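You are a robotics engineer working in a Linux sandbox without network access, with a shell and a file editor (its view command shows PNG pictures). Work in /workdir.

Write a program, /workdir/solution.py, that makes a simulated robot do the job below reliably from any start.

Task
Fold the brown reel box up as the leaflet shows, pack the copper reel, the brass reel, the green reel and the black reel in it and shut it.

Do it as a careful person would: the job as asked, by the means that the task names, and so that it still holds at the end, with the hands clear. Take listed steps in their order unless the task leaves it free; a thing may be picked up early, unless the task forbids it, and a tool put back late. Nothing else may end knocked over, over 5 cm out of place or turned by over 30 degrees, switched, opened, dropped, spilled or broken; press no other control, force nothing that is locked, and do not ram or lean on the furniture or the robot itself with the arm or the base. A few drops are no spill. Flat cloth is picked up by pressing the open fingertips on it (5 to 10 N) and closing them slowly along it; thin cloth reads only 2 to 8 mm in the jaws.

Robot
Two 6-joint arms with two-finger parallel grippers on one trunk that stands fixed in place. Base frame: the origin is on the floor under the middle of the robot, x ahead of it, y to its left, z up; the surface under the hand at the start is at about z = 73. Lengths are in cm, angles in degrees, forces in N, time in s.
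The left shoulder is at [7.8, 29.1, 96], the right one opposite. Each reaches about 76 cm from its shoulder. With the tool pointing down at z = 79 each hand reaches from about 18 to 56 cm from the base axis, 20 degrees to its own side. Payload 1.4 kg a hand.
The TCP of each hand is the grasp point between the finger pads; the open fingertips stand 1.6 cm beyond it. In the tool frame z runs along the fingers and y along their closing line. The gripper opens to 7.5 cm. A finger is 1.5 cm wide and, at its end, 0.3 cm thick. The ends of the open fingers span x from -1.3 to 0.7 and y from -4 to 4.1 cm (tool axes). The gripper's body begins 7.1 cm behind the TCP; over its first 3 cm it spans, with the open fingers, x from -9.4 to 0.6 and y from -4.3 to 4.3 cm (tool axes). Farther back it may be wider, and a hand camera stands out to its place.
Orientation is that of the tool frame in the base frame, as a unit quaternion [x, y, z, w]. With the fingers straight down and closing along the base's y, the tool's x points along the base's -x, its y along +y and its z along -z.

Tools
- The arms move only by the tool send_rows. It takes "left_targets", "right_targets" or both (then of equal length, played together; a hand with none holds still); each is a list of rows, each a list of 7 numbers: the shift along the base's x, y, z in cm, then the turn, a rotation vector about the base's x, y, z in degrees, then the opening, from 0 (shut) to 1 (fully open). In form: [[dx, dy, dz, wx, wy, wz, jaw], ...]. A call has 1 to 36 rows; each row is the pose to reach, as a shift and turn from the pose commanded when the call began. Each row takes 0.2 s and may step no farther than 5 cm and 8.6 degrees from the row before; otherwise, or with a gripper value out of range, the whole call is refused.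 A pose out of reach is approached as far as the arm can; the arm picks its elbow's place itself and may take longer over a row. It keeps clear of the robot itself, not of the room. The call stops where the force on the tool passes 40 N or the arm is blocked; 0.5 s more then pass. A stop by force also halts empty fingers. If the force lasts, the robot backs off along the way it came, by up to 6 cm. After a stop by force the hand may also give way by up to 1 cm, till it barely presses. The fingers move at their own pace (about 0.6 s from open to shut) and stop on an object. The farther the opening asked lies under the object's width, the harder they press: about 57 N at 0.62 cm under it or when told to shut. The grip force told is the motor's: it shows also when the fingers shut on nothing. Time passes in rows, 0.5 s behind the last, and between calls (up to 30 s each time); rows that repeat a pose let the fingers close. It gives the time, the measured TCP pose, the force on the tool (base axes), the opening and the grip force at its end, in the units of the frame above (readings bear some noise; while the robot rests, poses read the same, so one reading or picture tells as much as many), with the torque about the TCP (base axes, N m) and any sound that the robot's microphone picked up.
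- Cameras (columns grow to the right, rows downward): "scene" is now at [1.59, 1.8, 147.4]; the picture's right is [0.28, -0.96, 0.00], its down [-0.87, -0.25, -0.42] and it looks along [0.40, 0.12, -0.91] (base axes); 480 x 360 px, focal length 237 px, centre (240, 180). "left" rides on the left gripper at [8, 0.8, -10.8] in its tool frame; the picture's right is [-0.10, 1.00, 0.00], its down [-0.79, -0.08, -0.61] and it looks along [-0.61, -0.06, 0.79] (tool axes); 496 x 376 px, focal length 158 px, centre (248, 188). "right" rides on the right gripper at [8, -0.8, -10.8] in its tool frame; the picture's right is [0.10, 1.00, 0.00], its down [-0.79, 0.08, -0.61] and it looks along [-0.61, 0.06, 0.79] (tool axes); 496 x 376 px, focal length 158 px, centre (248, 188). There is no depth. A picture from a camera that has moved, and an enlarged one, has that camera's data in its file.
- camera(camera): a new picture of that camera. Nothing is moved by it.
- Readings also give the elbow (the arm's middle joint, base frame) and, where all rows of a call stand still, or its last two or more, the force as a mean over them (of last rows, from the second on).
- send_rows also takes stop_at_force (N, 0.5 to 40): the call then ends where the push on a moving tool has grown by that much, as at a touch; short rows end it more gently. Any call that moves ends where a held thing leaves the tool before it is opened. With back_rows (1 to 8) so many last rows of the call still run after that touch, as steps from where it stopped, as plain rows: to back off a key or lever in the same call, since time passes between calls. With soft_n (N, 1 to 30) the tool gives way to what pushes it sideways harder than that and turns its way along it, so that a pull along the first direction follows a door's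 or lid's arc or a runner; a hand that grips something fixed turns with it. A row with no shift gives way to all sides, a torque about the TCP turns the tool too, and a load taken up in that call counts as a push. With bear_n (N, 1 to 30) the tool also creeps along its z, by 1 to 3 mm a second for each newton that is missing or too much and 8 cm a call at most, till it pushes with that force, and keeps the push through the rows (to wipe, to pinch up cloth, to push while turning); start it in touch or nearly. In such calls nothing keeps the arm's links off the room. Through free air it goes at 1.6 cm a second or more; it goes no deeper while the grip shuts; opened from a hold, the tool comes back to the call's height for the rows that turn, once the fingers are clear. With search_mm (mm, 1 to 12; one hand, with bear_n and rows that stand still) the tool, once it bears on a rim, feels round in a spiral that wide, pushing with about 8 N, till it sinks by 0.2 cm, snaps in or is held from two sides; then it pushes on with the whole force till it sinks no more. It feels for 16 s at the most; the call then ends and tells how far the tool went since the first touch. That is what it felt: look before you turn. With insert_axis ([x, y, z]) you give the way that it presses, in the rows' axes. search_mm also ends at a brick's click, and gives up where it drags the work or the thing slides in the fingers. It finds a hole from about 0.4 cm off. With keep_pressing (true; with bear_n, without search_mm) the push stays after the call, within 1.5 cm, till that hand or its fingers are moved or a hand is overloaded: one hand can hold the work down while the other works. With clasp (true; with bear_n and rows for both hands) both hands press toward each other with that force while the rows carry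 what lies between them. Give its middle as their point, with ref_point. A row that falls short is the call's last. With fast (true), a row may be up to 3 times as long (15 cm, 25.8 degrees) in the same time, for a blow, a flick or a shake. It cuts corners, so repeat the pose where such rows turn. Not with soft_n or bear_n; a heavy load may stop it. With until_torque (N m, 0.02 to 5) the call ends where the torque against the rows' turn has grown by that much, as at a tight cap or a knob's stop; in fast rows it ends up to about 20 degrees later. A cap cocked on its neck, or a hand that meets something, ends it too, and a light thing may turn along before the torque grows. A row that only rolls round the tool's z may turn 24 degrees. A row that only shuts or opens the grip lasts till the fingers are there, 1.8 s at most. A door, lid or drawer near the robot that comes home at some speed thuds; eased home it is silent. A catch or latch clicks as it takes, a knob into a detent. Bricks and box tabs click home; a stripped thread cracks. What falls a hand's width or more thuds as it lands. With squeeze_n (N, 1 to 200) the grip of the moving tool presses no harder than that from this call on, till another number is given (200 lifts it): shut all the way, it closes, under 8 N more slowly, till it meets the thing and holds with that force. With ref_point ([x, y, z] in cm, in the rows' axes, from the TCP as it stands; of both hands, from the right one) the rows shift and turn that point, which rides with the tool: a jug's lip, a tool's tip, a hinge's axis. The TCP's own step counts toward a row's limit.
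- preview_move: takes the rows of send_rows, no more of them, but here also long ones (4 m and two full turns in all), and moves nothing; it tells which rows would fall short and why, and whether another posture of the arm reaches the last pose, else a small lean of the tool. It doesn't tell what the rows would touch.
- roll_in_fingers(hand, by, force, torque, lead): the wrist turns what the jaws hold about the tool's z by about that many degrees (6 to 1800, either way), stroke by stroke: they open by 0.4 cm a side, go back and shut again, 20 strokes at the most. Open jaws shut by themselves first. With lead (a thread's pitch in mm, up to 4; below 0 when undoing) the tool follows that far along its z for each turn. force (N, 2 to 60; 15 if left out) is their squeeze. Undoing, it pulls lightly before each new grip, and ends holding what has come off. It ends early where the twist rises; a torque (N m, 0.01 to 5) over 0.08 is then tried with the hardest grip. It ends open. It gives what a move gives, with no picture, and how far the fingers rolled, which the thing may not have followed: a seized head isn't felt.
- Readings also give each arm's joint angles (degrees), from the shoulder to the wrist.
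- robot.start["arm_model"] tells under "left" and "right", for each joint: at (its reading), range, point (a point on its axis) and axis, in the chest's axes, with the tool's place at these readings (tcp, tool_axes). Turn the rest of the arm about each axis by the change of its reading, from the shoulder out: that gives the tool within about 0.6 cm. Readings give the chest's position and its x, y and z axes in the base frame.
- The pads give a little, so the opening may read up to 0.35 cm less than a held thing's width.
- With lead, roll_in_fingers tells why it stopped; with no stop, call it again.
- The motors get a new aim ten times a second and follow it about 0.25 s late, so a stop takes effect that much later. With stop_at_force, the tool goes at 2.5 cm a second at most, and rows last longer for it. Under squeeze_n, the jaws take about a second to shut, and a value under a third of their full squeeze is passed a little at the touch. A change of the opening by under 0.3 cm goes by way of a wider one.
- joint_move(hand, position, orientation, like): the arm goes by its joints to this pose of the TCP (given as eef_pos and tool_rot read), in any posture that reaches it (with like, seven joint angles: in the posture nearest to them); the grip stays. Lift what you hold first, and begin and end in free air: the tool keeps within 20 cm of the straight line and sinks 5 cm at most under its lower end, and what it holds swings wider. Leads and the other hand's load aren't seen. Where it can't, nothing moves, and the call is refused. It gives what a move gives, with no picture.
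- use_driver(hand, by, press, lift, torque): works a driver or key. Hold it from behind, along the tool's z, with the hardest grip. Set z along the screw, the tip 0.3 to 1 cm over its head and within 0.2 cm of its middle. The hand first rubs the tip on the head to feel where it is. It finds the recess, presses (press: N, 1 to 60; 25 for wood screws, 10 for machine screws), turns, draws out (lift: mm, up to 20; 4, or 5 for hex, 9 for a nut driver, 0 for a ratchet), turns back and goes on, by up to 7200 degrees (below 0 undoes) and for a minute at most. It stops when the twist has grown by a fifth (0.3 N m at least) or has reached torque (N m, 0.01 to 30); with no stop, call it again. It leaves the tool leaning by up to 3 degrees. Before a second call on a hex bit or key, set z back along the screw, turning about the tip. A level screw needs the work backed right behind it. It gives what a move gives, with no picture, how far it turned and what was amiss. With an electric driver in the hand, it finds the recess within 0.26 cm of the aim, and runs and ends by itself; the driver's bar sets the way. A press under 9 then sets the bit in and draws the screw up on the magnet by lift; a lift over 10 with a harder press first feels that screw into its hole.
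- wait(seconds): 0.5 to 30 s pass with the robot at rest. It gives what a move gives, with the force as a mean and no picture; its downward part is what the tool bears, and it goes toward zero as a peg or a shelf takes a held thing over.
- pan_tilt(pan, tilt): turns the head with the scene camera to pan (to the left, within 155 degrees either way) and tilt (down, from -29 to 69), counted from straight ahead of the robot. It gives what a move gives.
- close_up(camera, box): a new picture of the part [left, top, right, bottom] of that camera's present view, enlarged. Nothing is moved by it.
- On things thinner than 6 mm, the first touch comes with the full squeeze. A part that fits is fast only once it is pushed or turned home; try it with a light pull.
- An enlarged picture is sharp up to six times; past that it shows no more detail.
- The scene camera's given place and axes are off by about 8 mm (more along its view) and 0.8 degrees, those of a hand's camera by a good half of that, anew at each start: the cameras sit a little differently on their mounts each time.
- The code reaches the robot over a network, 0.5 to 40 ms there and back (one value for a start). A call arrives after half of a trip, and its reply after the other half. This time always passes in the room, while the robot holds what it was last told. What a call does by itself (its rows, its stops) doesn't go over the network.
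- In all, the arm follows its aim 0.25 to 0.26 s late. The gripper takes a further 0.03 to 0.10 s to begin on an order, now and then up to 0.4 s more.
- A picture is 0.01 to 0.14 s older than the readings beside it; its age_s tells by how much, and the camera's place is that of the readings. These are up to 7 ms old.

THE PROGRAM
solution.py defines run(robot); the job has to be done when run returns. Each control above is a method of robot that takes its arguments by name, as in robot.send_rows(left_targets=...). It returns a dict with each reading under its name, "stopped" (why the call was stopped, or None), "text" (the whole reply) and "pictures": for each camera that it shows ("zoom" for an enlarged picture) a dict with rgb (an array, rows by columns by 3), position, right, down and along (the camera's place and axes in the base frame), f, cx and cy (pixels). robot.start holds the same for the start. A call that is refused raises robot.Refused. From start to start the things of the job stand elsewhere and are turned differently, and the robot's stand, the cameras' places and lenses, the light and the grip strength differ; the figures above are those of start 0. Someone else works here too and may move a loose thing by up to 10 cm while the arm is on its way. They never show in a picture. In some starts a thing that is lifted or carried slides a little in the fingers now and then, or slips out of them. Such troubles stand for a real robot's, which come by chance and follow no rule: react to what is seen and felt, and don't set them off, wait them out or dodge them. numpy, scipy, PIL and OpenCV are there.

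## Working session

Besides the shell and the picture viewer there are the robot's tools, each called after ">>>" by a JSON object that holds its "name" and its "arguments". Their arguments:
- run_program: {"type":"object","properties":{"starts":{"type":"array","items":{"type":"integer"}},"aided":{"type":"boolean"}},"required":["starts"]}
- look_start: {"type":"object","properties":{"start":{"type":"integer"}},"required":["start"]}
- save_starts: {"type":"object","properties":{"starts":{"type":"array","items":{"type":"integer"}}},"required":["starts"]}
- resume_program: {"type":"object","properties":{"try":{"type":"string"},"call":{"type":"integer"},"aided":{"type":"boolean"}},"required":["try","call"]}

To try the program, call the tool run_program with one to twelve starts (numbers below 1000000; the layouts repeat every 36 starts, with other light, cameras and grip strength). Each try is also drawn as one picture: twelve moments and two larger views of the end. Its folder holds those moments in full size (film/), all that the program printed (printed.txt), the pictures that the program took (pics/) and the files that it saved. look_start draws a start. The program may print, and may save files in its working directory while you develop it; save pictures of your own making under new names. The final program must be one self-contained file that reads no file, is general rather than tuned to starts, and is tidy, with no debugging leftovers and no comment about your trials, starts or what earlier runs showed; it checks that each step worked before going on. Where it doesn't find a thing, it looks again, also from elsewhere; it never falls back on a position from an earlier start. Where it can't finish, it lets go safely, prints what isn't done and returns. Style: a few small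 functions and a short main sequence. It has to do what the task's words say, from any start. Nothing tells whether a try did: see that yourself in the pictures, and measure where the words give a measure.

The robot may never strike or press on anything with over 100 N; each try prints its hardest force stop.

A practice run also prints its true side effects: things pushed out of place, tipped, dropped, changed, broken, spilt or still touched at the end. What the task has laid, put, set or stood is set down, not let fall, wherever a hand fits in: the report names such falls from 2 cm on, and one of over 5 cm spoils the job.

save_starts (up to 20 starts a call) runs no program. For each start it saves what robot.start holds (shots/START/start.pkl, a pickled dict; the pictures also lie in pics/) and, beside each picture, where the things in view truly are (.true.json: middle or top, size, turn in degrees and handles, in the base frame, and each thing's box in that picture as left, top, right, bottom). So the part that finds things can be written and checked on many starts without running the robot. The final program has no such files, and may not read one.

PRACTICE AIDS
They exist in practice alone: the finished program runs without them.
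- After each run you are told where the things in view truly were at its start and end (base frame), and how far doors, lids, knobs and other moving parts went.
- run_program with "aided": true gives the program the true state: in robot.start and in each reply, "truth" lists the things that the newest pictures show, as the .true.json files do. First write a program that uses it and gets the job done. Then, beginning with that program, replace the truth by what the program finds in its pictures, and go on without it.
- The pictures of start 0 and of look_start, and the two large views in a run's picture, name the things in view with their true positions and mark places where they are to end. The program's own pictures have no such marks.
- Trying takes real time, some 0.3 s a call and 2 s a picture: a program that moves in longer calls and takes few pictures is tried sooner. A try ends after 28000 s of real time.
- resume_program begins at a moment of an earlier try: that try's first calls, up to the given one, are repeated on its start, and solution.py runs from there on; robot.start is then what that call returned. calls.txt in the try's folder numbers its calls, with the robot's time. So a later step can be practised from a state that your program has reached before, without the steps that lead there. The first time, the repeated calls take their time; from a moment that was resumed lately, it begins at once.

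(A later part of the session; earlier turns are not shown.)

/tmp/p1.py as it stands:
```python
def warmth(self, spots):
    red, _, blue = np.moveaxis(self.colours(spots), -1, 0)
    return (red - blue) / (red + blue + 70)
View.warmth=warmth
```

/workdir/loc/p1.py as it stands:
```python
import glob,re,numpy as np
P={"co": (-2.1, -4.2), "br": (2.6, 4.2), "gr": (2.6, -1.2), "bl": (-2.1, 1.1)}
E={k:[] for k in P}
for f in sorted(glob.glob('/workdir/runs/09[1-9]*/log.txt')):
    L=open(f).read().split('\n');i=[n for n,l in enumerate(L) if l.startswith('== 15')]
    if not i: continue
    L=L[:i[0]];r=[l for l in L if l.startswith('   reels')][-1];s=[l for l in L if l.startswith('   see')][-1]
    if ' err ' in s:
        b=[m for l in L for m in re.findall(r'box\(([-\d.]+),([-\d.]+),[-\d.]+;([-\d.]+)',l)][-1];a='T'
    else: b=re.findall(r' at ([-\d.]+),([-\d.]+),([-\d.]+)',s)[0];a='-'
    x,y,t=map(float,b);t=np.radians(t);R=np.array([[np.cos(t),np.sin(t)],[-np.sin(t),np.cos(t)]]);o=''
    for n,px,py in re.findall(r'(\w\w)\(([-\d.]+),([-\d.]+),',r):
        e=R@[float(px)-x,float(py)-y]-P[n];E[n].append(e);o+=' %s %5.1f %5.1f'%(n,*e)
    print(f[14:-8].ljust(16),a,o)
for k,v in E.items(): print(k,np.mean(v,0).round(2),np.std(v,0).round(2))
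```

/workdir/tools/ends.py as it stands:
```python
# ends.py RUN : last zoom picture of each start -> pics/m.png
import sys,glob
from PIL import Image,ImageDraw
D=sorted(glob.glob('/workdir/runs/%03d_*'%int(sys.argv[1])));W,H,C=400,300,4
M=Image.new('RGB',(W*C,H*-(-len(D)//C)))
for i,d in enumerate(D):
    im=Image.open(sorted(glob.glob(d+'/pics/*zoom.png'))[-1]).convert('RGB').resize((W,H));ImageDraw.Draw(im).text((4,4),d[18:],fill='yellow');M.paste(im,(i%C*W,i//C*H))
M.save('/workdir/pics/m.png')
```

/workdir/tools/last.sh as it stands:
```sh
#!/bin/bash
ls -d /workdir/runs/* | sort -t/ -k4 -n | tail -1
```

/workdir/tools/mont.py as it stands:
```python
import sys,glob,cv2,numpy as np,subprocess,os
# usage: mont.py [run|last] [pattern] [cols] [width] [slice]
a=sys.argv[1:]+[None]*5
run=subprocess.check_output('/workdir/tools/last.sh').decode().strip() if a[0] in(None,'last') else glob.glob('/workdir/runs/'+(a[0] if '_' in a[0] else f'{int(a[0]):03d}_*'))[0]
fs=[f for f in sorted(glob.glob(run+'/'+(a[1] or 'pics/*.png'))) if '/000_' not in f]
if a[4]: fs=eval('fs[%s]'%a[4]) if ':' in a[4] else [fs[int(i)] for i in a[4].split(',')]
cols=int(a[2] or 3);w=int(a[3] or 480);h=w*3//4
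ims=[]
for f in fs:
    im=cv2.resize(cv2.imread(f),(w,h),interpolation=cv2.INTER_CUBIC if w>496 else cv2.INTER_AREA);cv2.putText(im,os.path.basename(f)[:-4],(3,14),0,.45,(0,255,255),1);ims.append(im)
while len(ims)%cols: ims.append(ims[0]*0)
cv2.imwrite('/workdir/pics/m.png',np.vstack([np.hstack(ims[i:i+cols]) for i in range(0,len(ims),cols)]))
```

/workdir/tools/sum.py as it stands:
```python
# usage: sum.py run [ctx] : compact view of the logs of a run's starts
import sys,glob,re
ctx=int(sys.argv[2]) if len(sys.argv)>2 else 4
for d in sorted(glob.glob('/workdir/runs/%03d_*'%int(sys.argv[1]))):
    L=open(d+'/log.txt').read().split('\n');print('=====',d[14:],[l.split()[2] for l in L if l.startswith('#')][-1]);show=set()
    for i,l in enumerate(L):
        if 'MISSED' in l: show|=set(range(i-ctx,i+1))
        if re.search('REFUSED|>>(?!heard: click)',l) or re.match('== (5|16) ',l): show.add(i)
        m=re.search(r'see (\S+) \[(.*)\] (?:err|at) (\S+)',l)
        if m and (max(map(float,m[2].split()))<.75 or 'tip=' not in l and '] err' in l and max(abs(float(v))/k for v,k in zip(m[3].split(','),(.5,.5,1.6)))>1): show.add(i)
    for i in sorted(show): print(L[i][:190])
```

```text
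truly, at the start (base frame, cm): brown reel box middle [40.8, 13.1, 73.1], turned -111.0 degrees; copper reel middle [54.3, -12.9, 74.0], turned -12.0 degrees; brown reel box inside top [40.9, 13.1, 73.3], turned -111.0 degrees; brass reel middle [26.5, 31.3, 74.0], turned -26.0 degrees; green reel middle [27.5, -22.7, 74.0], turned -21.0 degrees; black reel middle [49.8, 31.9, 74.0], turned -64.0 degrees; brown reel box right side middle [36.7, 2.2, 73.1], turned to -0.0 degrees (shut 90.0, open 0.0); brown reel box right front ear middle [28.0, 5.4, 73.1], turned to -0.0 degrees (shut 90.0, open 0.0); brown reel box right back ear middle [45.2, -1.1, 73.1], turned to 0.0 degrees (shut 90.0, open 0.0); brown reel box left front ear middle [36.3, 27.3, 73.1], turned to -0.0 degrees (shut 90.0, open 0.0); brown reel box inner wall middle [26.8, 18.4, 73.1], turned to 0.0 degrees (shut 90.0, open 0.0); brown reel box wall top middle [29.5, 17.4, 73.1], turned to 0.0 degrees (shut 90.0, open 0.0); brown reel box front wall middle [32.2, 16.4, 73.1], turned to -0.0 degrees (shut 90.0, open 0.0); brown reel box right lid wing middle [54.1, -3.2, 73.2], turned to 0.0 degrees (shut 90.0, open 0.0); brown reel box left side middle [44.9, 24.1, 73.1], turned to -0.0 degrees (shut 90.0, open 0.0); brown reel box back wall middle [49.4, 9.9, 73.2], turned to 0.0 degrees (shut 90.0, open 0.0)
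truly, at the end (base frame, cm): brown reel box middle [35.7, -2.2, 73.1], turned 8.0 degrees; black reel middle [34.5, -4.0, 74.3], turned 34.0 degrees; wire guide middle [33.5, -52.5, 74.8], turned -90.0 degrees; wire guide middle [33.5, -58.0, 74.8], turned -90.0 degrees; clamp bar middle [26.5, -57.0, 73.6], turned 0.0 degrees; axle pin middle [34.4, -64.5, 76.3], turned -90.0 degrees; axle pin middle [38.2, -64.5, 76.3], turned -90.0 degrees; steel thumb nut middle [26.5, -65.5, 73.7], turned -90.0 degrees; axle pin middle [42.0, -64.5, 76.3], turned -90.0 degrees; pin rack middle [42.0, -64.5, 74.3], turned -90.0 degrees; grooved roller middle [33.0, -72.5, 73.7], turned -90.0 degrees; grooved roller middle [41.6, -72.5, 73.7], turned -90.0 degrees; slide block middle [48.0, -28.5, 73.8], turned 0.0 degrees; grooved roller middle [37.3, -79.1, 73.7], turned -90.0 degrees; grooved roller middle [50.2, -72.5, 73.7], turned -90.0 degrees; grooved roller middle [45.9, -79.1, 73.7], turned -90.0 degrees
truly, parts that move: brown reel box right side turns from 90 (shut) to 0 (open) degrees: -0 at the start, -0.1 to 140.3 on the way, 89.1 at the end; brown reel box right front ear turns from 90 (shut) to 0 (open) degrees: -0 at the start, -11.9 to 139.8 on the way, 89.6 at the end; brown reel box right back ear turns from 90 (shut) to 0 (open) degrees: 0 at the start, -11.8 to 153 on the way, 89.6 at the end; brown reel box left front ear turns from 90 (shut) to 0 (open) degrees: -0 at the start, -23.4 to 143.8 on the way, 89.6 at the end; brown reel box inner wall turns from 90 (shut) to 0 (open) degrees: 0 at the start, 0 to 122.3 on the way, 95.8 at the end; brown reel box wall top turns from 90 (shut) to 0 (open) degrees: 0 at the start, 0 to 89.9 on the way, 83.3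 at the end; brown reel box front wall turns from 90 (shut) to 0 (open) degrees: -0 at the start, -0 to 90.6 on the way, 89.4 at the end; brown reel box right lid wing turns from 90 (shut) to 0 (open) degrees: 0 at the start, 0 to 172 on the way, 97.8 at the end
True ['1:stopped in row 8 (left hand)']

start 405: the program ran to its end; ended at 97 s after 68 calls; force stops 0; side effects: none; picture: runs/092_start405/film.png
truly, at the start (base frame, cm): brown reel box middle [43.2, 2.5, 73.1], turned -65.0 degrees; copper reel middle [32.5, -26.4, 74.0], turned -74.0 degrees; brown reel box inside top [43.4, 2.5, 73.3], turned -65.0 degrees; brass reel middle [33.9, 27.1, 74.0], turned -16.0 degrees; green reel middle [52.4, -17.7, 74.0], turned 27.0 degrees; black reel middle [69.5, 23.3, 74.0], turned -130.0 degrees; brown reel box left side middle [38.3, 13.1, 73.1], turned to 0.0 degrees (shut 90.0, open 0.0); brown reel box left front ear middle [29.9, 9.2, 73.1], turned to -0.0 degrees (shut 90.0, open 0.0); brown reel box left back ear middle [46.7, 16.9, 73.1], turned to 0.0 degrees (shut 90.0, open 0.0); brown reel box inner wall middle [29.6, -3.8, 73.1], turned to -0.0 degrees (shut 90.0, open 0.0); brown reel box wall top middle [32.2, -2.6, 73.1], turned to -0.0 degrees (shut 90.0, open 0.0); brown reel box front wall middle [34.8, -1.4, 73.1], turned to -0.0 degrees (shut 90.0, open 0.0); brown reel box left lid wing middle [55.4, 19.7, 73.1], turned to 0.0 degrees (shut 90.0, open 0.0); brown reel box back wall middle [51.6, 6.3, 73.1], turned to -0.0 degrees (shut 90.0, open 0.0); brown reel box right front ear middle [39.7, -12.0, 73.1], turned to -0.0 degrees (shut 90.0, open 0.0); brown reel box lid middle [59.5, 10.0, 73.1], turned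 to -0.0 degrees (shut 90.0, open 0.0)
truly, at the end (base frame, cm): brown reel box middle [43.2, 2.5, 73.1], turned -65.0 degrees; copper reel middle [32.5, -26.4, 74.0], turned -74.0 degrees; brown reel box inside top [43.4, 2.5, 73.3], turned -65.0 degrees; brass reel middle [33.9, 27.1, 74.0], turned -16.0 degrees; green reel middle [52.4, -17.7, 74.0], turned 27.0 degrees; black reel middle [69.5, 23.3, 74.0], turned -130.0 degrees; brown reel box left side middle [38.3, 13.1, 73.1], turned to 0.0 degrees (shut 90.0, open 0.0); brown reel box left front ear middle [29.9, 9.2, 73.1], turned to -0.0 degrees (shut 90.0, open 0.0); brown reel box right front ear middle [39.7, -12.0, 73.1], turned to -0.0 degrees (shut 90.0, open 0.0); brown reel box left back ear middle [46.7, 16.9, 73.1], turned to 0.0 degrees (shut 90.0, open 0.0); brown reel box inner wall middle [29.6, -3.8, 73.1], turned to -0.0 degrees (shut 90.0, open 0.0); brown reel box wall top middle [32.2, -2.6, 73.1], turned to -0.0 degrees (shut 90.0, open 0.0); brown reel box left lid wing middle [55.4, 19.7, 73.1], turned to 0.0 degrees (shut 90.0, open 0.0); slide block middle [58.0, -33.5, 73.8], turned 0.0 degrees; brown reel box right side middle [48.1, -8.2, 73.1], turned to 0.0 degrees (shut 90.0, open 0.0); brown reel box front wall middle [34.8, -1.4, 73.1], turned to -0.0 degrees (shut 90.0, open 0.0)
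truly, parts that move: brown reel box left side turns from 90 (shut) to 0 (open) degrees: 0 at the start, 0 to 0 on the way, 0 at the end; brown reel box left front ear turns from 90 (shut) to 0 (open) degrees: -0 at the start, -0 to -0 on the way, -0 at the end; brown reel box left back ear turns from 90 (shut) to 0 (open) degrees: 0 at the start, 0 to 0 on the way, 0 at the end; brown reel box inner wall turns from 90 (shut) to 0 (open) degrees: -0 at the start, -0 to -0 on the way, -0 at the end; brown reel box wall top turns from 90 (shut) to 0 (open) degrees: -0 at the start, -0 to -0 on the way, -0 at the end; brown reel box front wall turns from 90 (shut) to 0 (open) degrees: -0 at the start, -0 to -0 on the way, -0 at the end; brown reel box left lid wing turns from 90 (shut) to 0 (open) degrees: 0 at the start, 0 to 0 on the way, 0 at the end; brown reel box back wall turns from 90 (shut) to 0 (open) degrees: -0 at the start, -0 to -0 on the way, -0 at the end
False ['0:a camera does not show the b', '0:a camera does not show the b', '0:a camera does not show the b']

start 412: the program ran to its end; ended at 505 s after 266 calls; force stops 0; side effects: none; picture: runs/092_start412/film.png
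truly, at the start (base frame, cm): brown reel box middle [42.7, -4.4, 73.1], turned -110.0 degrees; copper reel middle [37.8, -29.7, 74.0], turned 90.0 degrees; brown reel box inside top [42.9, -4.4, 73.3], turned -110.0 degrees; brass reel middle [57.4, 14.5, 74.0], turned 80.0 degrees; green reel middle [60.3, -34.7, 74.0], turned -9.0 degrees; black reel middle [48.1, 15.8, 74.0], turned 81.0 degrees; brown reel box right side middle [38.7, -15.4, 73.1], turned to 0.0 degrees (shut 90.0, open 0.0); brown reel box right front ear middle [30.0, -12.2, 73.1], turned to -0.0 degrees (shut 90.0, open 0.0); brown reel box right back ear middle [47.3, -18.5, 73.1], turned to 0.0 degrees (shut 90.0, open 0.0); brown reel box right lid wing middle [56.2, -20.5, 73.1], turned to 0.0 degrees (shut 90.0, open 0.0); brown reel box front wall middle [34.0, -1.2, 73.1], turned to -0.0 degrees (shut 90.0, open 0.0); brown reel box back wall middle [51.4, -7.5, 73.1], turned to -0.0 degrees (shut 90.0, open 0.0); brown reel box wall top middle [31.3, -0.2, 73.1], turned to -0.0 degrees (shut 90.0, open 0.0); brown reel box inner wall middle [28.6, 0.7, 73.1], turned to -0.0 degrees (shut 90.0, open 0.0); brown reel box lid middle [59.6, -10.5, 73.1], turned to -0.0 degrees (shut 90.0, open 0.0); slide block middle [58.0, -43.5, 73.8], turned 0.0 degrees
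truly, at the end (base frame, cm): brown reel box middle [36.0, -2.3, 73.1], turned 6.0 degrees; brown reel box inside top [36.0, -2.2, 73.3], turned 6.0 degrees; brass reel middle [31.2, -0.2, 74.3], turned 176.0 degrees; green reel middle [37.0, 1.1, 74.3], turned 88.0 degrees; black reel middle [34.6, -4.6, 74.3], turned 176.0 degrees; wire guide middle [43.5, -67.5, 74.8], turned -90.0 degrees; clamp bar middle [36.5, -72.0, 73.6], turned 0.0 degrees; wire guide middle [43.5, -73.0, 74.8], turned -90.0 degrees; slide block middle [58.0, -43.5, 73.8], turned 0.0 degrees; steel thumb nut middle [36.5, -80.5, 73.7], turned -90.0 degrees; axle pin middle [44.4, -79.5, 76.3], turned -90.0 degrees; axle pin middle [48.2, -79.5, 76.3], turned -90.0 degrees; axle pin middle [52.0, -79.5, 76.3], turned -90.0 degrees; pin rack middle [52.0, -79.5, 74.3], turned -90.0 degrees; axle pin middle [55.8, -79.5, 76.3], turned -90.0 degrees; grooved roller middle [43.0, -87.5, 73.7], turned -90.0 degrees
truly, parts that move: brown reel box right side turns from 90 (shut) to 0 (open) degrees: 0 at the start, 0 to 150.7 on the way, 89.6 at the end; brown reel box right front ear turns from 90 (shut) to 0 (open) degrees: -0 at the start, -43.3 to 141.9 on the way, 89.6 at the end; brown reel box right back ear turns from 90 (shut) to 0 (open) degrees: 0 at the start, -43.3 to 152.6 on the way, 89.4 at the end; brown reel box right lid wing turns from 90 (shut) to 0 (open) degrees: 0 at the start, 0 to 170.3 on the way, 96.6 at the end; brown reel box front wall turns from 90 (shut) to 0 (open) degrees: -0 at the start, -0 to 90.4 on the way, 89.4 at the end; brown reel box back wall turns from 90 (shut) to 0 (open) degrees: -0 at the start, -6.6 to 90.5 on the way, 87.4 at the end; brown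 reel box wall top turns from 90 (shut) to 0 (open) degrees: -0 at the start, -0 to 90.2 on the way, 85.7 at the end; brown reel box inner wall turns from 90 (shut) to 0 (open) degrees: -0 at the start, -0 to 109.8 on the way, 93.5 at the end
True []
```

```bash
cd /workdir; python3 tools/sum.py 92 | grep -v "^== " | cut -c1-200; python3 tools/ends.py 92; python3 loc/p1.py | tail -4
```

```text
===== 092_start398 t=523
===== 092_start400 t=514
#55 start_side t=82 |l F2 w7.44 
   see fold_side [1.] at 34.2,6.0,-5.1 LS=5/nan
#58 start_side t=84 |l F7 w7.43 |r e-0.2,-0.4,0.0 F2 w7.48 
#59 start_side t=87 |l e-0.7,0.3,0.2 F1 w5.65 >>stopped in row 8 (left hand): the force on the tool passed its limit at 40 N  
!!! MISSED fold the left side up stopped in row 8 (left hand): the force on the tool passed its limit at 40 N (the readings are from after the stop); the commanded pose is now the measured o
===== 092_start401 t=545
===== 092_start405 t=97
#9 measure t=11 |l F3 w7.48 |r F2 w7.51 !!ik l [-30, 59, 56, 86, 60, -43] 12/0.3 
#12 measure t=15 |l F2 w7.48 |r F2 w7.51 !!ik l [-30, 58, 58, 86, 61, -49] 7/0.2 
#15 measure t=17 |l e0.5,0.3,-0.0 F1 w7.48 |r e-0.0,-0.2,-0.4 F5 w7.51 !!ik l [-31, 25, 138, -17, 58, -116] 33/0.6 
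#18 measure t=20 |l F3 w7.48 |r F3 w7.51 !!ik l [-23, 25, 107, 45, 87, -116] 39/0.3 
!!! MISSED find the blank a camera does not show the blank
#31 measure t=43 |l F4 w7.48 |r F3 w7.51 !!ik l [-30, 59, 56, 86, 60, -43] 12/0.3 
#34 measure t=47 |l F2 w7.48 |r F0 w7.51 !!ik l [-30, 58, 58, 86, 61, -49] 7/0.2 
#37 measure t=49 |l e0.4,0.4,-0.0 F2 w7.48 |r e0.0,-0.3,-0.5 F3 w7.51 !!ik l [-31, 25, 138, -17, 58, -116] 33/0.6 
#40 measure t=52 |l F1 w7.48 |r F4 w7.51 !!ik l [-23, 25, 107, 45, 87, -116] 39/0.3 
!!! MISSED find the blank a camera does not show the blank
#53 measure t=75 |l F3 w7.48 |r F3 w7.51 !!ik l [-30, 59, 56, 86, 60, -43] 12/0.3 
#56 measure t=78 |l F2 w7.48 |r e-0.2,-0.2,-0.4 F5 w7.51 !!ik l [-30, 58, 58, 86, 61, -49] 7/0.2 
#59 measure t=80 |l e0.5,0.3,-0.0 F2 w7.48 |r e-0.0,-0.4,-0.7 F1 w7.51 !!ik l [-31, 25, 138, -17, 58, -116] 33/0.6 
#62 measure t=84 |l F3 w7.48 |r F5 w7.51 !!ik l [-23, 25, 107, 45, 87, -116] 39/0.3 
!!! MISSED find the blank a camera does not show the blank
===== 092_start406 t=477
===== 092_start408 t=579
===== 092_start411 t=538
===== 092_start412 t=504
===== 092_start414 t=594
   see hold_front [0.88] at 31.0,-4.7,0.1 BW=23/nan FL=54/nan
#161 grip_panel t=316 |l F3 w0.24/53 
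#162 fold_wing t=319 |l e-1.2,1.1,-1.4 F5 w0.24/53 
#163 fold_wing t=321 |l e0.1,-1.8,0.6 F6 w2.45 >>stopped in row 6 (left hand): the force on the tool passed its limit at 40 N  
!!! MISSED fold the left wing stopped in row 6 (left hand): the force on the tool passed its limit at 40 N (the readings are from after the stop); the commanded pose is now the measured one
#179 fold_wing t=351 |l e-0.8,-1.5,-0.2 F8 w2.97 
#180 fold_wing(w) t=354 
#181 fold_wing t=358 |l F2 w7.40 
   see fold_wing [0.99 0.99 0.82] at 31.1,-4.7,-1.1 BW=3/nan FL=57/nan LW=68/nan
!!! MISSED fold the left wing the wing does not stand
   see hold_front [0.72] at 32.0,-4.8,-1.4 BW=8/nan FL=67/nan
===== 092_start417 t=508
===== 092_start425 t=407
   see lock_front [0.74] at 34.8,-3.9,-0.8 BW=15/nan
   see hold_front [0.68 0.73] at 34.3,-3.6,-1.0 BW=25/nan
   see raise_back [0.54 0.51 0.64 0.63] at 34.7,-3.4,-0.7 BW=54/nan
#183 hold_front t=344 |l F4 w0.85/60 
#184 hold_front t=345 |l F3 w0.85/60 
   see hold_front [0.99] at 31.5,-4.4,0.5 BW=2/nan FL=58/nan
#186 grip_panel t=349 |r F1 w0.00 
!!! MISSED fold the right wing the panel is not in the jaws
#195 hold_front t=368 |l e-0.4,0.3,-0.2 F2 w0.85/60 
#196 hold_front t=368 |l e-0.2,0.4,-0.2 F4 w0.85/60 
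   see hold_front [1.] at 31.2,-4.3,0.2 BW=-1/nan FL=58/nan
#198 grip_panel t=372 |r F3 w0.00 
!!! MISSED fold the right wing the panel is not in the jaws
#207 hold_front t=390 |l F3 w0.85/60 
#208 hold_front t=391 |l F5 w0.85/60 
   see hold_front [1.] at 31.2,-4.4,0.1 BW=-0/nan FL=59/nan
#210 grip_panel t=394 |r F2 w0.00 
!!! MISSED fold the right wing the panel is not in the jaws
===== 092_start437 t=517
#75 start_side t=118 |r e-0.4,-1.1,0.1 F1 w4.30 >>stopped in row 3 (right hand): the held thing left the tool; the commanded pose is now the measured one 
co [ 0.2 -0.5] [0.32 0.18]
br [0.2  0.32] [0.18 0.14]
gr [ 0.16 -0.34] [0.23 0.15]
bl [0.16 0.4 ] [0.27 0.23]
```

View /workdir/pics/m.png

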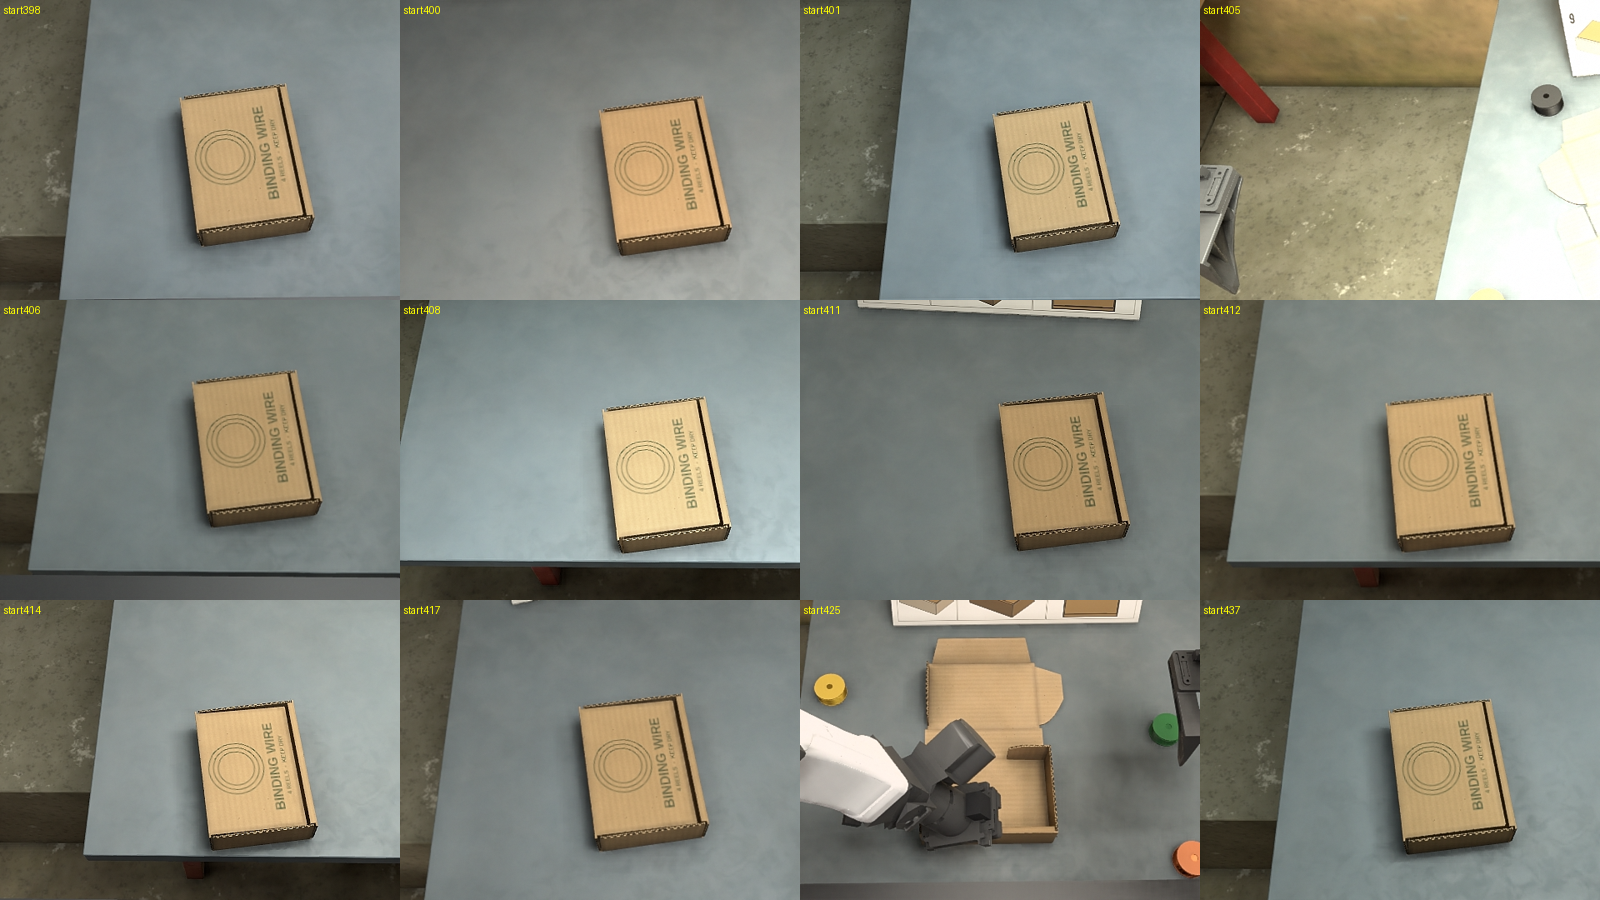

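```bash
cd /workdir && ls && wc -l src/* && cat src/30_eyes.py
```

```text
dev
exp
loc
mc.py
pics
runs
shots
sim.py
solution.py
src
start0
tools
  375 src/10_core.py
   49 src/20_blank.py
  275 src/30_eyes.py
  158 src/40_place.py
  340 src/50_fold.py
   36 src/60_main.py
 1233 total


# ---------------------------------------------------------------- seeing

TINTS = {"copper": (0.36, 0.35), "brass": (0.13, 0.7), "green": (-0.5, 0.43), "black": (-0.02, 0.04)}  # log red/green, green/blue
REEL_RADIUS, REEL_HEIGHT = 2.4, 2.0
RING = np.array([(cos(angle), sin(angle)) for angle in range(0, 360, 20)])


def grid(xs, ys, step):
    return np.stack(np.meshgrid(np.arange(*xs, step), np.arange(*ys, step), indexing="ij"), -1)


def improve(misses, numbers, spread, widths):
    """One step toward the numbers, each near 0 by about its spread, that make misses(numbers) small.

    Misses beyond the widths count for little. Gives the numbers and their covariance.
    """
    now, step = misses(numbers), np.zeros(len(spread))
    slopes = np.array([misses(numbers + nudge) - now for nudge in np.eye(len(spread)) / 20]).T * 20
    for width in widths:
        weighted = slopes.T / (1 + ((now + slopes @ step) / width) ** 2)
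        covariance = np.linalg.inv(weighted @ slopes + np.diag(np.power(spread, -2.0)))
        step = -covariance @ (weighted @ now + numbers / np.square(spread))
    return numbers + step, covariance


def given_camera(picture):
    return Frame(picture["position"], turn(*rotvec(np.array([picture[axis] for axis in ("right", "down", "along")]).T)))


class View:
    """A picture, read as if it were thrown on the table from its camera's place."""

    def __init__(self, picture, camera, solids=()):
        self.camera, self.focal, self.centre = camera, picture["f"], np.array([picture["cx"], picture["cy"]])
        self.rgb = cv2.GaussianBlur(np.asarray(picture["rgb"], np.float32), (0, 0), 0.6)
        self.hiding, self.margin = [self.project(solid) for solid in solids], 4

    def project(self, points):
        local = self.camera.local(points)
        return self.centre + self.focal * local[..., :2] / np.maximum(local[..., 2:], 0.1)

    def shadow(self, points):
        rays = points - self.camera.origin
        return self.camera.origin[:2] + rays[:, :2] * (TABLE - self.camera.origin[2]) / rays[:, 2:]

    def pixels(self, spots, height=0.0):
        return self.project(np.insert(spots, 2, TABLE + height, axis=-1))

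    def colours(self, spots, height=0.0):
        """The colours at spots on a level, NaN outside of the picture."""
        where = np.moveaxis(self.pixels(spots, height)[..., ::-1] - 0.5, -1, 0)
        return np.stack([map_coordinates(self.rgb[..., n], where, order=1, cval=np.nan) for n in range(3)], -1)

    def warmth(self, spots):
        """High on card, low on the table and on the robot."""
        red, _, blue = np.moveaxis(self.colours(spots), -1, 0)
        return (red - blue) / (red + blue + 100)

    def shows(self, spots):
        inside = np.isfinite(self.warmth(spots))
        return inside & (distance(self.hiding, self.pixels(spots)) > self.margin)

    def rim(self, solids):
        """The visible outline of the solids: its points as mixtures of their corners, and its normals."""
        shadows = [self.shadow(solid) for solid in solids]
        corners, first, mix, normals = np.vstack(shadows), 0, [], []
        for shadow in shadows:
            hull = ConvexHull(shadow)
            for (a, b), edge in zip(hull.simplices + first, hull.equations):
                count = int(np.linalg.norm(corners[a] - corners[b]) / 0.5)
                rows = np.zeros((count, len(corners)))
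                rows[:, a] = (np.arange(count) + 0.5) / max(count, 1)
                rows[:, b] = 1 - rows[:, a]
                mix.append(rows)
                normals += [edge[:2]] * count
            first += len(shadow)
        mix, normals = np.vstack(mix), np.array(normals)
        spots = mix @ corners
        free = (distance(shadows, spots + 0.1 * normals) > 0.05) & (distance(shadows, spots + 0.6 * normals) > 0.1)
        free &= self.shows(spots)
        return mix[free], normals[free]

    def edges(self, spots, steps, reach):
        """After how many steps outward from each spot the card ends, and whether it does."""
        offsets = np.arange(-reach - 1.5, reach + 1.6, 0.5)
        warmth = self.warmth(spots[:, None] + steps[:, None] * offsets[:, None])
        drop, offsets = np.nan_to_num(warmth[:, :-6] - warmth[:, 6:]), offsets[3:-3]
        best, most = drop.argmax(1)[:, None], drop.max(1, keepdims=True)
        weights = np.maximum(drop - most / 2, 0) * (abs(np.arange(len(offsets)) - best) < 6) + 1e-9
        return weights @ offsets / weights.sum(1), most[:, 0] > max(0.025, 0.3 * np.percentile(np.append(most, 0), 75))

    def fit(self, solids, spread, reach):
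        """The numbers with which solids(numbers) fills the card's outline, their covariance and the share that matches."""
        def misses(numbers):
            return ((mix @ self.shadow(np.vstack(solids(numbers))) - spots) * normals * scale).sum(1)[found] - ends[found]

        better = np.zeros(len(spread))
        for reach in [*np.geomspace(reach, 3, 7).round(), 3]:
            numbers = better
            mix, normals = self.rim(solids(numbers))
            spots = mix @ self.shadow(np.vstack(solids(numbers)))
            scale = np.linalg.norm(self.pixels(spots + 0.1 * normals) - self.pixels(spots), axis=1)[:, None] * 10
            ends, found = self.edges(spots, normals / scale, reach)
            better, covariance = improve(lambda numbers: misses(numbers) * 3 / reach, numbers, spread, [3, 1.5, 1, 0.7, 0.7])
        return numbers, covariance, np.sum(found & (abs(ends) < np.maximum(1.5, 0.2 * scale[:, 0]))) / max(len(found), 60)

    def search(self, box, folds, angles):
        """Roughly where on the table the box's shape is to be seen."""
        spots, patch = grid((10, 85), (-50, 50), 0.5), grid((-32, 32.1), (-32, 32.1), 0.5)
        warmth = self.warmth(spots)
        card = np.where(self.shows(spots), np.clip((warmth - np.nanpercentile(warmth, 20)) / 0.065 - 1, -1, 1), 0)
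        best = []
        for angle in heading(box) + np.array(angles):
            turned = on_table(*box.origin[:2], angle)
            off = distance([self.shadow(solid) for solid in box_solids(turned, folds)], patch + box.origin[:2])
            inside, around = off < 0, (off > 0) & (off < 3)
            score = cv2.filter2D(card, -1, inside / inside.sum() - around / around.sum(), borderType=cv2.BORDER_CONSTANT)
            best.append((score.max(), *spots.reshape(-1, 2)[score.argmax()], angle))
        return on_table(*max(best)[1:])

    def reels(self, area):
        """The round tops of a reel's size within the bounds of some points: how sure, which reel by its tint, and where."""
        spots = grid(*np.c_[area.min(0) - 3, area.max(0) + 3][:2], 0.2)
        shade = np.log(self.colours(spots, REEL_HEIGHT) + 10)
        inner, outer = ([np.roll(shade, -np.round(way * radius / 0.2).astype(int), (0, 1)) for way in RING] for radius in (2.0, 2.8))
        contrast = np.nan_to_num([np.linalg.norm(a - b, axis=-1) for a, b in zip(inner, outer)])
        roundness = cv2.GaussianBlur(np.sort(contrast, axis=0)[1:5].mean(0), (0, 0), 1)
        for peak in map(tuple, np.argwhere((roundness > 0.07) & (roundness == cv2.dilate(roundness, np.ones((27, 27)))))):
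            top = np.array([layer[peak] for layer in inner])
            off, name = min((np.linalg.norm(np.diff(np.median(top, axis=0)) + tint), name) for name, tint in TINTS.items())
            merit = roundness[peak] / (np.linalg.norm(top.std(0)) + 0.05) * np.exp(-(off / 0.35) ** 2)
            if merit > (1 if name == "black" else 0.3) and self.shows(spots[peak][None])[0]:
                yield merit, name, spots[peak]

    def bare(self, spots, sample):
        """How far the table is bare round each spot of a grid; the sample marks spots that show its colour."""
        shade = np.log(self.colours(spots) + 10)
        shade -= np.nanmedian(shade[sample], axis=0)
        plain = (np.ptp(shade, axis=-1) < 0.12) & (abs(shade.mean(-1)) < 0.35) & self.shows(spots)
        return cv2.distanceTransform(cv2.medianBlur(np.pad(plain, 2).astype(np.uint8), 3), cv2.DIST_L2, 5)[2:-2, 2:-2] * np.ptp(spots[:2, 0, 0])


SURVEY = np.array(block((16, 76), (-50, 44), [TABLE]))


class Eyes:
    """Knows where the cameras truly are, where the box stands and how far its panels are folded."""

    def __init__(self, hands):
        self.hands, self.robot = hands, hands.robot
        self.mounts = {camera: Frame([0, 0, 0]) for camera in ("scene", *HANDS)}
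        self.box, self.folds = on_table(40, 0), dict.fromkeys(PANELS, 0)
        self.table, self.reels, self.lane = None, {}, 0.0  # lane: how far to the left the box is worked on
        self.robot.pan_tilt(pan=0, tilt=65)
        picture = self.robot.camera(camera="scene")["pictures"]["scene"]
        self.whole = View(picture, given_camera(picture))

    def place(self, camera, picture):
        """Where the scene camera or that of a hand truly was for a picture."""
        given = given_camera(picture) @ self.mounts[camera]
        if camera == "scene":
            return given
        arm = self.hands.arms[camera]
        q = arm.joints(picture["reading"])
        return arm.true_pose(q) @ arm.forward(q)[0].inverse() @ given

    def take(self, camera, points=SURVEY):
        """A picture of a hand's camera, or that part of the scene which holds the points."""
        if camera != "scene":
            return {**self.robot.camera(camera=HANDS[camera])["pictures"][HANDS[camera]], "reading": self.hands.reading}
        pixels = self.whole.pixels(self.whole.shadow(points))
        middle, size = (pixels.min(0) + pixels.max(0)) / 2, 2 * self.whole.centre
        half = size * min(((np.ptp(pixels, axis=0) + 20) / size).max(), 1) / 2
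        middle = np.clip(middle, half, size - half)
        reply = self.robot.close_up(camera=camera, box=np.r_[middle - half, middle + half].round().astype(int).tolist())
        return {**reply["pictures"]["zoom"], "reading": self.hands.reading}

    def view(self, camera, picture):
        arms = [arm for hand, arm in self.hands.arms.items() if camera in ("scene", hand)]
        solids = [solid for arm in arms for solid in arm.solids(picture["reading"])]
        return View(picture, self.place(camera, picture), [PLATE, *solids] if camera == "scene" else solids[:4])

    def look(self, camera="scene", points=SURVEY):
        return self.view(camera, self.take(camera, points))

    def survey(self):
        """Looks over the whole table, with the arms out of the way, and notes where the reels lie."""
        self.hands.withdraw(50)
        self.table = self.look()
        self.reels = {name: spot for _, name, spot in sorted(self.table.reels(SURVEY))}

    def match(self, view, box, guess):
        """The share of the outline that matches, the box and its folds, starting from a place and guessed folds."""
        def state(numbers):
            folds = {name: angle + more for (name, angle), more in zip(loose.items(), numbers[3:])}
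            return on_table(*box.origin[:2] + numbers[:2], heading(box) + numbers[2]), {**self.folds, **folds}

        springy = ("front", "back", "flap", ("side", LEFT), ("side", RIGHT))
        loose = {**{name: self.folds[name] for name in springy if self.folds[name] % 90}, **guess}
        numbers, _, share = view.fit(lambda numbers: box_solids(*state(numbers)), [1.5, 1.5, 5] + [8] * len(loose), 24)
        return share, *state(numbers)

    def locate(self, *guesses):
        """Finds the box anew. Each guess tells which folds may have changed, and to about what."""
        guesses = guesses or [{}]
        outline = np.vstack([solid for guess in guesses for solid in box_solids(self.box, {**self.folds, **guess})])
        view = self.look("scene", np.r_[outline + [3, 3, 0], outline - [3, 3, 0]])
        matches = [self.match(view, self.box, guess) for guess in guesses]
        if max(match[0] for match in matches) < 0.7:
            view = self.look()
            matches += [self.match(view, view.search(self.box, {**self.folds, **guess}, range(-48, 49, 8)), guess) for guess in guesses]
        share, box, folds = max(matches, key=lambda match: match[0])
        require(share > 0.5, "the box is not to be seen as it should be")
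        self.box, self.folds = box, folds
        return box


def sight(eyes, camera, picture):
    """Where a camera stands to the flat blank, and the weight of that sighting. None if it does not show the blank."""
    view = eyes.view(camera, picture)
    if camera == "scene":
        view.margin = view.focal * sin(3)  # what the robot hides is no better known than the camera's place

    def blank(error):
        return view.camera @ Frame(view.camera.origin + error[:3], turn(*error[3:]) @ view.camera.axes).inverse() @ eyes.box

    error, covariance, share = view.fit(lambda error: box_solids(blank(error), {}), [1.5] * 3 + [4] * 3, 30)
    play = np.diag(np.square([0.1] * 3 + [0.25] * 3)) * (camera != "scene")
    if share > 0.7:
        return camera, picture, blank(error).inverse() @ view.camera, np.linalg.inv(np.linalg.cholesky(covariance + play))


def adjust(eyes, sightings):
    """Sets the joints' offsets, the cameras' mounts and the blank's place so that all sightings agree."""
    def misses(numbers):
        for camera, mount in zip(eyes.mounts, numbers[:18].reshape(3, 6)):
            eyes.mounts[camera] = Frame(mount[:3], turn(*mount[3:]))
        for arm, errors in zip(eyes.hands.arms.values(), numbers[18:36].reshape(2, 9)):
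            arm.calibrate(errors[:6], errors[6:])
        eyes.box = on_table(*guess + numbers[36:])
        rows = []
        for camera, picture, relative, weight in sightings:
            seen, believed = eyes.box @ relative, eyes.place(camera, picture)
            rows.append(weight @ np.r_[seen.origin - believed.origin, rotvec(seen.axes @ believed.axes.T)])
        return np.concatenate(rows)

    guess = np.r_[eyes.box.origin[:2], heading(eyes.box)]
    spread = np.r_[0.5, 0.5, 1.2, [0.5] * 3, [0.3, 0.3, 0.5, 0.25, 0.25, 0.25] * 2, [0.4, 0.2, 0.4, 3, 1.6, 1.8, 0.15, 0.15, 0.15] * 2, 20, 20, 40]
    numbers = np.zeros(len(spread))
    for widths in ([1000], [30, 10], [5, 3, 2.5]):
        numbers = improve(misses, numbers, spread, widths)[0]


VIEWPOINTS = [((33, 15, 12), 5, -10, 5), ((42, 13, 10), -10, 12, 42), ((36, 16, 7), -85, -28, 8),
              ((45, 16, 6), -128, -28, 28), ((38, 18, 11), -130, 10, 12)]


def measure(hands, eyes):
    """Finds the flat blank and uses it as a gauge for the cameras and the arms."""
    eyes.survey()
    eyes.box = eyes.table.search(eyes.box, {}, range(0, 360, 8))
    pictures = [("scene", eyes.take("scene", np.vstack(box_solids(eyes.box, {}))))]
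    line = on_table(0, (eyes.box @ MIDDLE).origin[1] * 0.7)
    for (x, y, z), yaw, ahead, outward in VIEWPOINTS:
        hands.move_both({hand: [line.key([x, y * hand, z], tool(yaw * hand, ahead, outward * hand), 7.5)] * 2 for hand in HANDS})
        pictures += [(hand, eyes.take(hand)) for hand in HANDS]
    for _ in range(2):
        sightings = list(filter(None, (sight(eyes, *picture) for picture in pictures)))
        require({camera for camera, *_ in sightings} == set(eyes.mounts), "a camera does not show the blank")
        adjust(eyes, sightings)
    eyes.survey()
    require(np.linalg.norm(eyes.box.origin - eyes.locate().origin) < 0.4, "the blank has moved meanwhile")
    eyes.lane = np.clip((eyes.box @ MIDDLE).origin[1], -4.5, 4)
```

```bash
cd /workdir && cat runs/092_start405/log.txt | head -60; ls runs/092_start405 runs/092_start405/pics
```

```text
#3 withdraw t=4 |l e-0.4,0.3,-0.1 F1 w7.48 |r e-0.3,-0.4,-0.0 F4 w7.51 
   reels co:? br(20.0,-50.8,) gr(51.0,-18.0,) bl(68.2,22.6,)
#6 measure t=9 |l F1 w7.48 |r F4 w7.51 
#9 measure t=11 |l F3 w7.48 |r F2 w7.51 !!ik l [-30, 59, 56, 86, 60, -43] 12/0.3 
#12 measure t=15 |l F2 w7.48 |r F2 w7.51 !!ik l [-30, 58, 58, 86, 61, -49] 7/0.2 
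#15 measure t=17 |l e0.5,0.3,-0.0 F1 w7.48 |r e-0.0,-0.2,-0.4 F5 w7.51 !!ik l [-31, 25, 138, -17, 58, -116] 33/0.6 
#18 measure t=20 |l F3 w7.48 |r F3 w7.51 !!ik l [-23, 25, 107, 45, 87, -116] 39/0.3 
!!! MISSED find the blank a camera does not show the blank
#21 withdraw t=26 |l F3 w7.48 !!ik l [-21, 33, 86, 74, 97, -116] 39/0.2 
#22 withdraw t=31 |r F2 w7.51 !!ik r [51, 61, 27, 83, 75, -78] 6/0.1 
#23 withdraw t=33 |l F1 w7.48 
#24 withdraw t=34 |r F2 w7.51 
#25 withdraw t=36 |l F3 w7.48 |r F2 w7.51 
   reels co:? br:? gr(51.0,-18.0,) bl(68.2,22.6,)
#28 measure t=41 |l F1 w7.48 |r F7 w7.51 
#31 measure t=43 |l F4 w7.48 |r F3 w7.51 !!ik l [-30, 59, 56, 86, 60, -43] 12/0.3 
#34 measure t=47 |l F2 w7.48 |r F0 w7.51 !!ik l [-30, 58, 58, 86, 61, -49] 7/0.2 
#37 measure t=49 |l e0.4,0.4,-0.0 F2 w7.48 |r e0.0,-0.3,-0.5 F3 w7.51 !!ik l [-31, 25, 138, -17, 58, -116] 33/0.6 
#40 measure t=52 |l F1 w7.48 |r F4 w7.51 !!ik l [-23, 25, 107, 45, 87, -116] 39/0.3 
!!! MISSED find the blank a camera does not show the blank
#43 withdraw t=58 |l F2 w7.48 !!ik l [-21, 33, 86, 74, 97, -116] 39/0.2 
#44 withdraw t=63 |r F1 w7.51 !!ik r [51, 61, 27, 83, 75, -78] 6/0.1 
#45 withdraw t=64 |l F1 w7.48 
#46 withdraw t=66 |r F1 w7.51 
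#47 withdraw t=68 |l F3 w7.48 |r e-0.3,-0.5,-0.1 F3 w7.51 
   reels co:? br:? gr(51.0,-18.0,) bl(68.2,22.6,)
#50 measure t=72 |l F1 w7.48 |r F4 w7.51 
#53 measure t=75 |l F3 w7.48 |r F3 w7.51 !!ik l [-30, 59, 56, 86, 60, -43] 12/0.3 
#56 measure t=78 |l F2 w7.48 |r e-0.2,-0.2,-0.4 F5 w7.51 !!ik l [-30, 58, 58, 86, 61, -49] 7/0.2 
#59 measure t=80 |l e0.5,0.3,-0.0 F2 w7.48 |r e-0.0,-0.4,-0.7 F1 w7.51 !!ik l [-31, 25, 138, -17, 58, -116] 33/0.6 
#62 measure t=84 |l F3 w7.48 |r F5 w7.51 !!ik l [-23, 25, 107, 45, 87, -116] 39/0.3 
!!! MISSED find the blank a camera does not show the blank
#65 withdraw t=90 |l F3 w7.48 !!ik l [-21, 33, 86, 74, 97, -116] 39/0.2 
#66 withdraw t=95 |r F1 w7.51 !!ik r [51, 61, 27, 83, 75, -78] 6/0.1 
#67 withdraw t=96 |l F2 w7.48 
#68 withdraw t=97 |r F1 w7.51 
runs/092_start405:
calls.txt
film
film.png
log.txt
pics
printed.txt
solution.py

runs/092_start405/pics:
000_left.json
000_left.png
000_right.json
000_right.png
000_scene.json
000_scene.png
002_scene.json
002_scene.png
004_zoom.json
004_zoom.png
005_zoom.json
005_zoom.png
008_left.json
008_left.png
009_right.json
009_right.png
011_left.json
011_left.png
012_right.json
012_right.png
015_left.json
015_left.png
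016_right.json
016_right.png
018_left.json
018_left.png
019_right.json
019_right.png
022_left.json
022_left.png
023_right.json
023_right.png
031_zoom.json
031_zoom.png
032_zoom.json
032_zoom.png
035_left.json
035_left.png
036_right.json
036_right.png
038_left.json
038_left.png
039_right.json
039_right.png
042_left.json
042_left.png
043_right.json
043_right.png
045_left.json
045_left.png
046_right.json
046_right.png
049_left.json
049_left.png
050_right.json
050_right.png
058_zoom.json
058_zoom.png
059_zoom.json
059_zoom.png
062_left.json
062_left.png
063_right.json
063_right.png
065_left.json
065_left.png
066_right.json
066_right.png
069_left.json
069_left.png
070_right.json
070_right.png
072_left.json
072_left.png
073_right.json
073_right.png
076_left.json
076_left.png
077_right.json
077_right.png
```

View /workdir/runs/092_start405/pics/004_zoom.png

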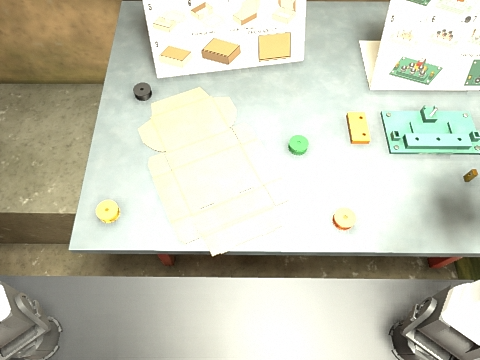

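```bash
cd /workdir && python3 tools/mont.py 092_start405 'pics/0[01]*.png' 4 400 0:12; cat loc/p3.py
```

```text
import sys,json,glob,os;sys.path.insert(0,'/workdir/tools');import mk2
exec(mk2.source());np.set_printoptions(precision=2,suppress=True,linewidth=200)
rng=np.random.default_rng(int(sys.argv[1]));seen=set();S=[];_fit=View.fit
def fit(s,*a): r=_fit(s,*a);fit.r=r;return r
View.fit=fit
def load(f): p=json.load(open(f[:-3]+'json'));p['rgb']=cv2.imread(f)[...,::-1];return p
class E:
    def view(s,c,p): return View(p,given_camera(p)@s.m,[PLATE])
for d in sorted(glob.glob('/workdir/runs/0[4-9]*')):
    st=d.split('_')[-1]
    if st in seen or int(d[14:17])<48 or not all(os.path.exists(d+'/pics/'+n) for n in('004_zoom.png','005_zoom.png','008_left.png')): continue
    seen.add(st);a,b=load(d+'/pics/004_zoom.png'),load(d+'/pics/005_zoom.png');e=E();o=[];P=[]
    for k in range(3):
        e.m=Frame(rng.normal(0,[.4,.4,.9])*(k>0),turn(*rng.normal(0,.45,3)*(k>0)));e.box=e.view(0,a).search(on_table(40,0),{},range(0,360,8));r=sight(e,'scene',b);o.append(fit.r[2])
        if r: P.append(r[2].origin)
    S+=o
    if min(o)<.93 or np.ptp(P,axis=0).max()>1.2: print(st,np.array(o),np.ptp(P,axis=0) if P else '')
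print(len(S),np.percentile(S,[0,2,10,50]))
```

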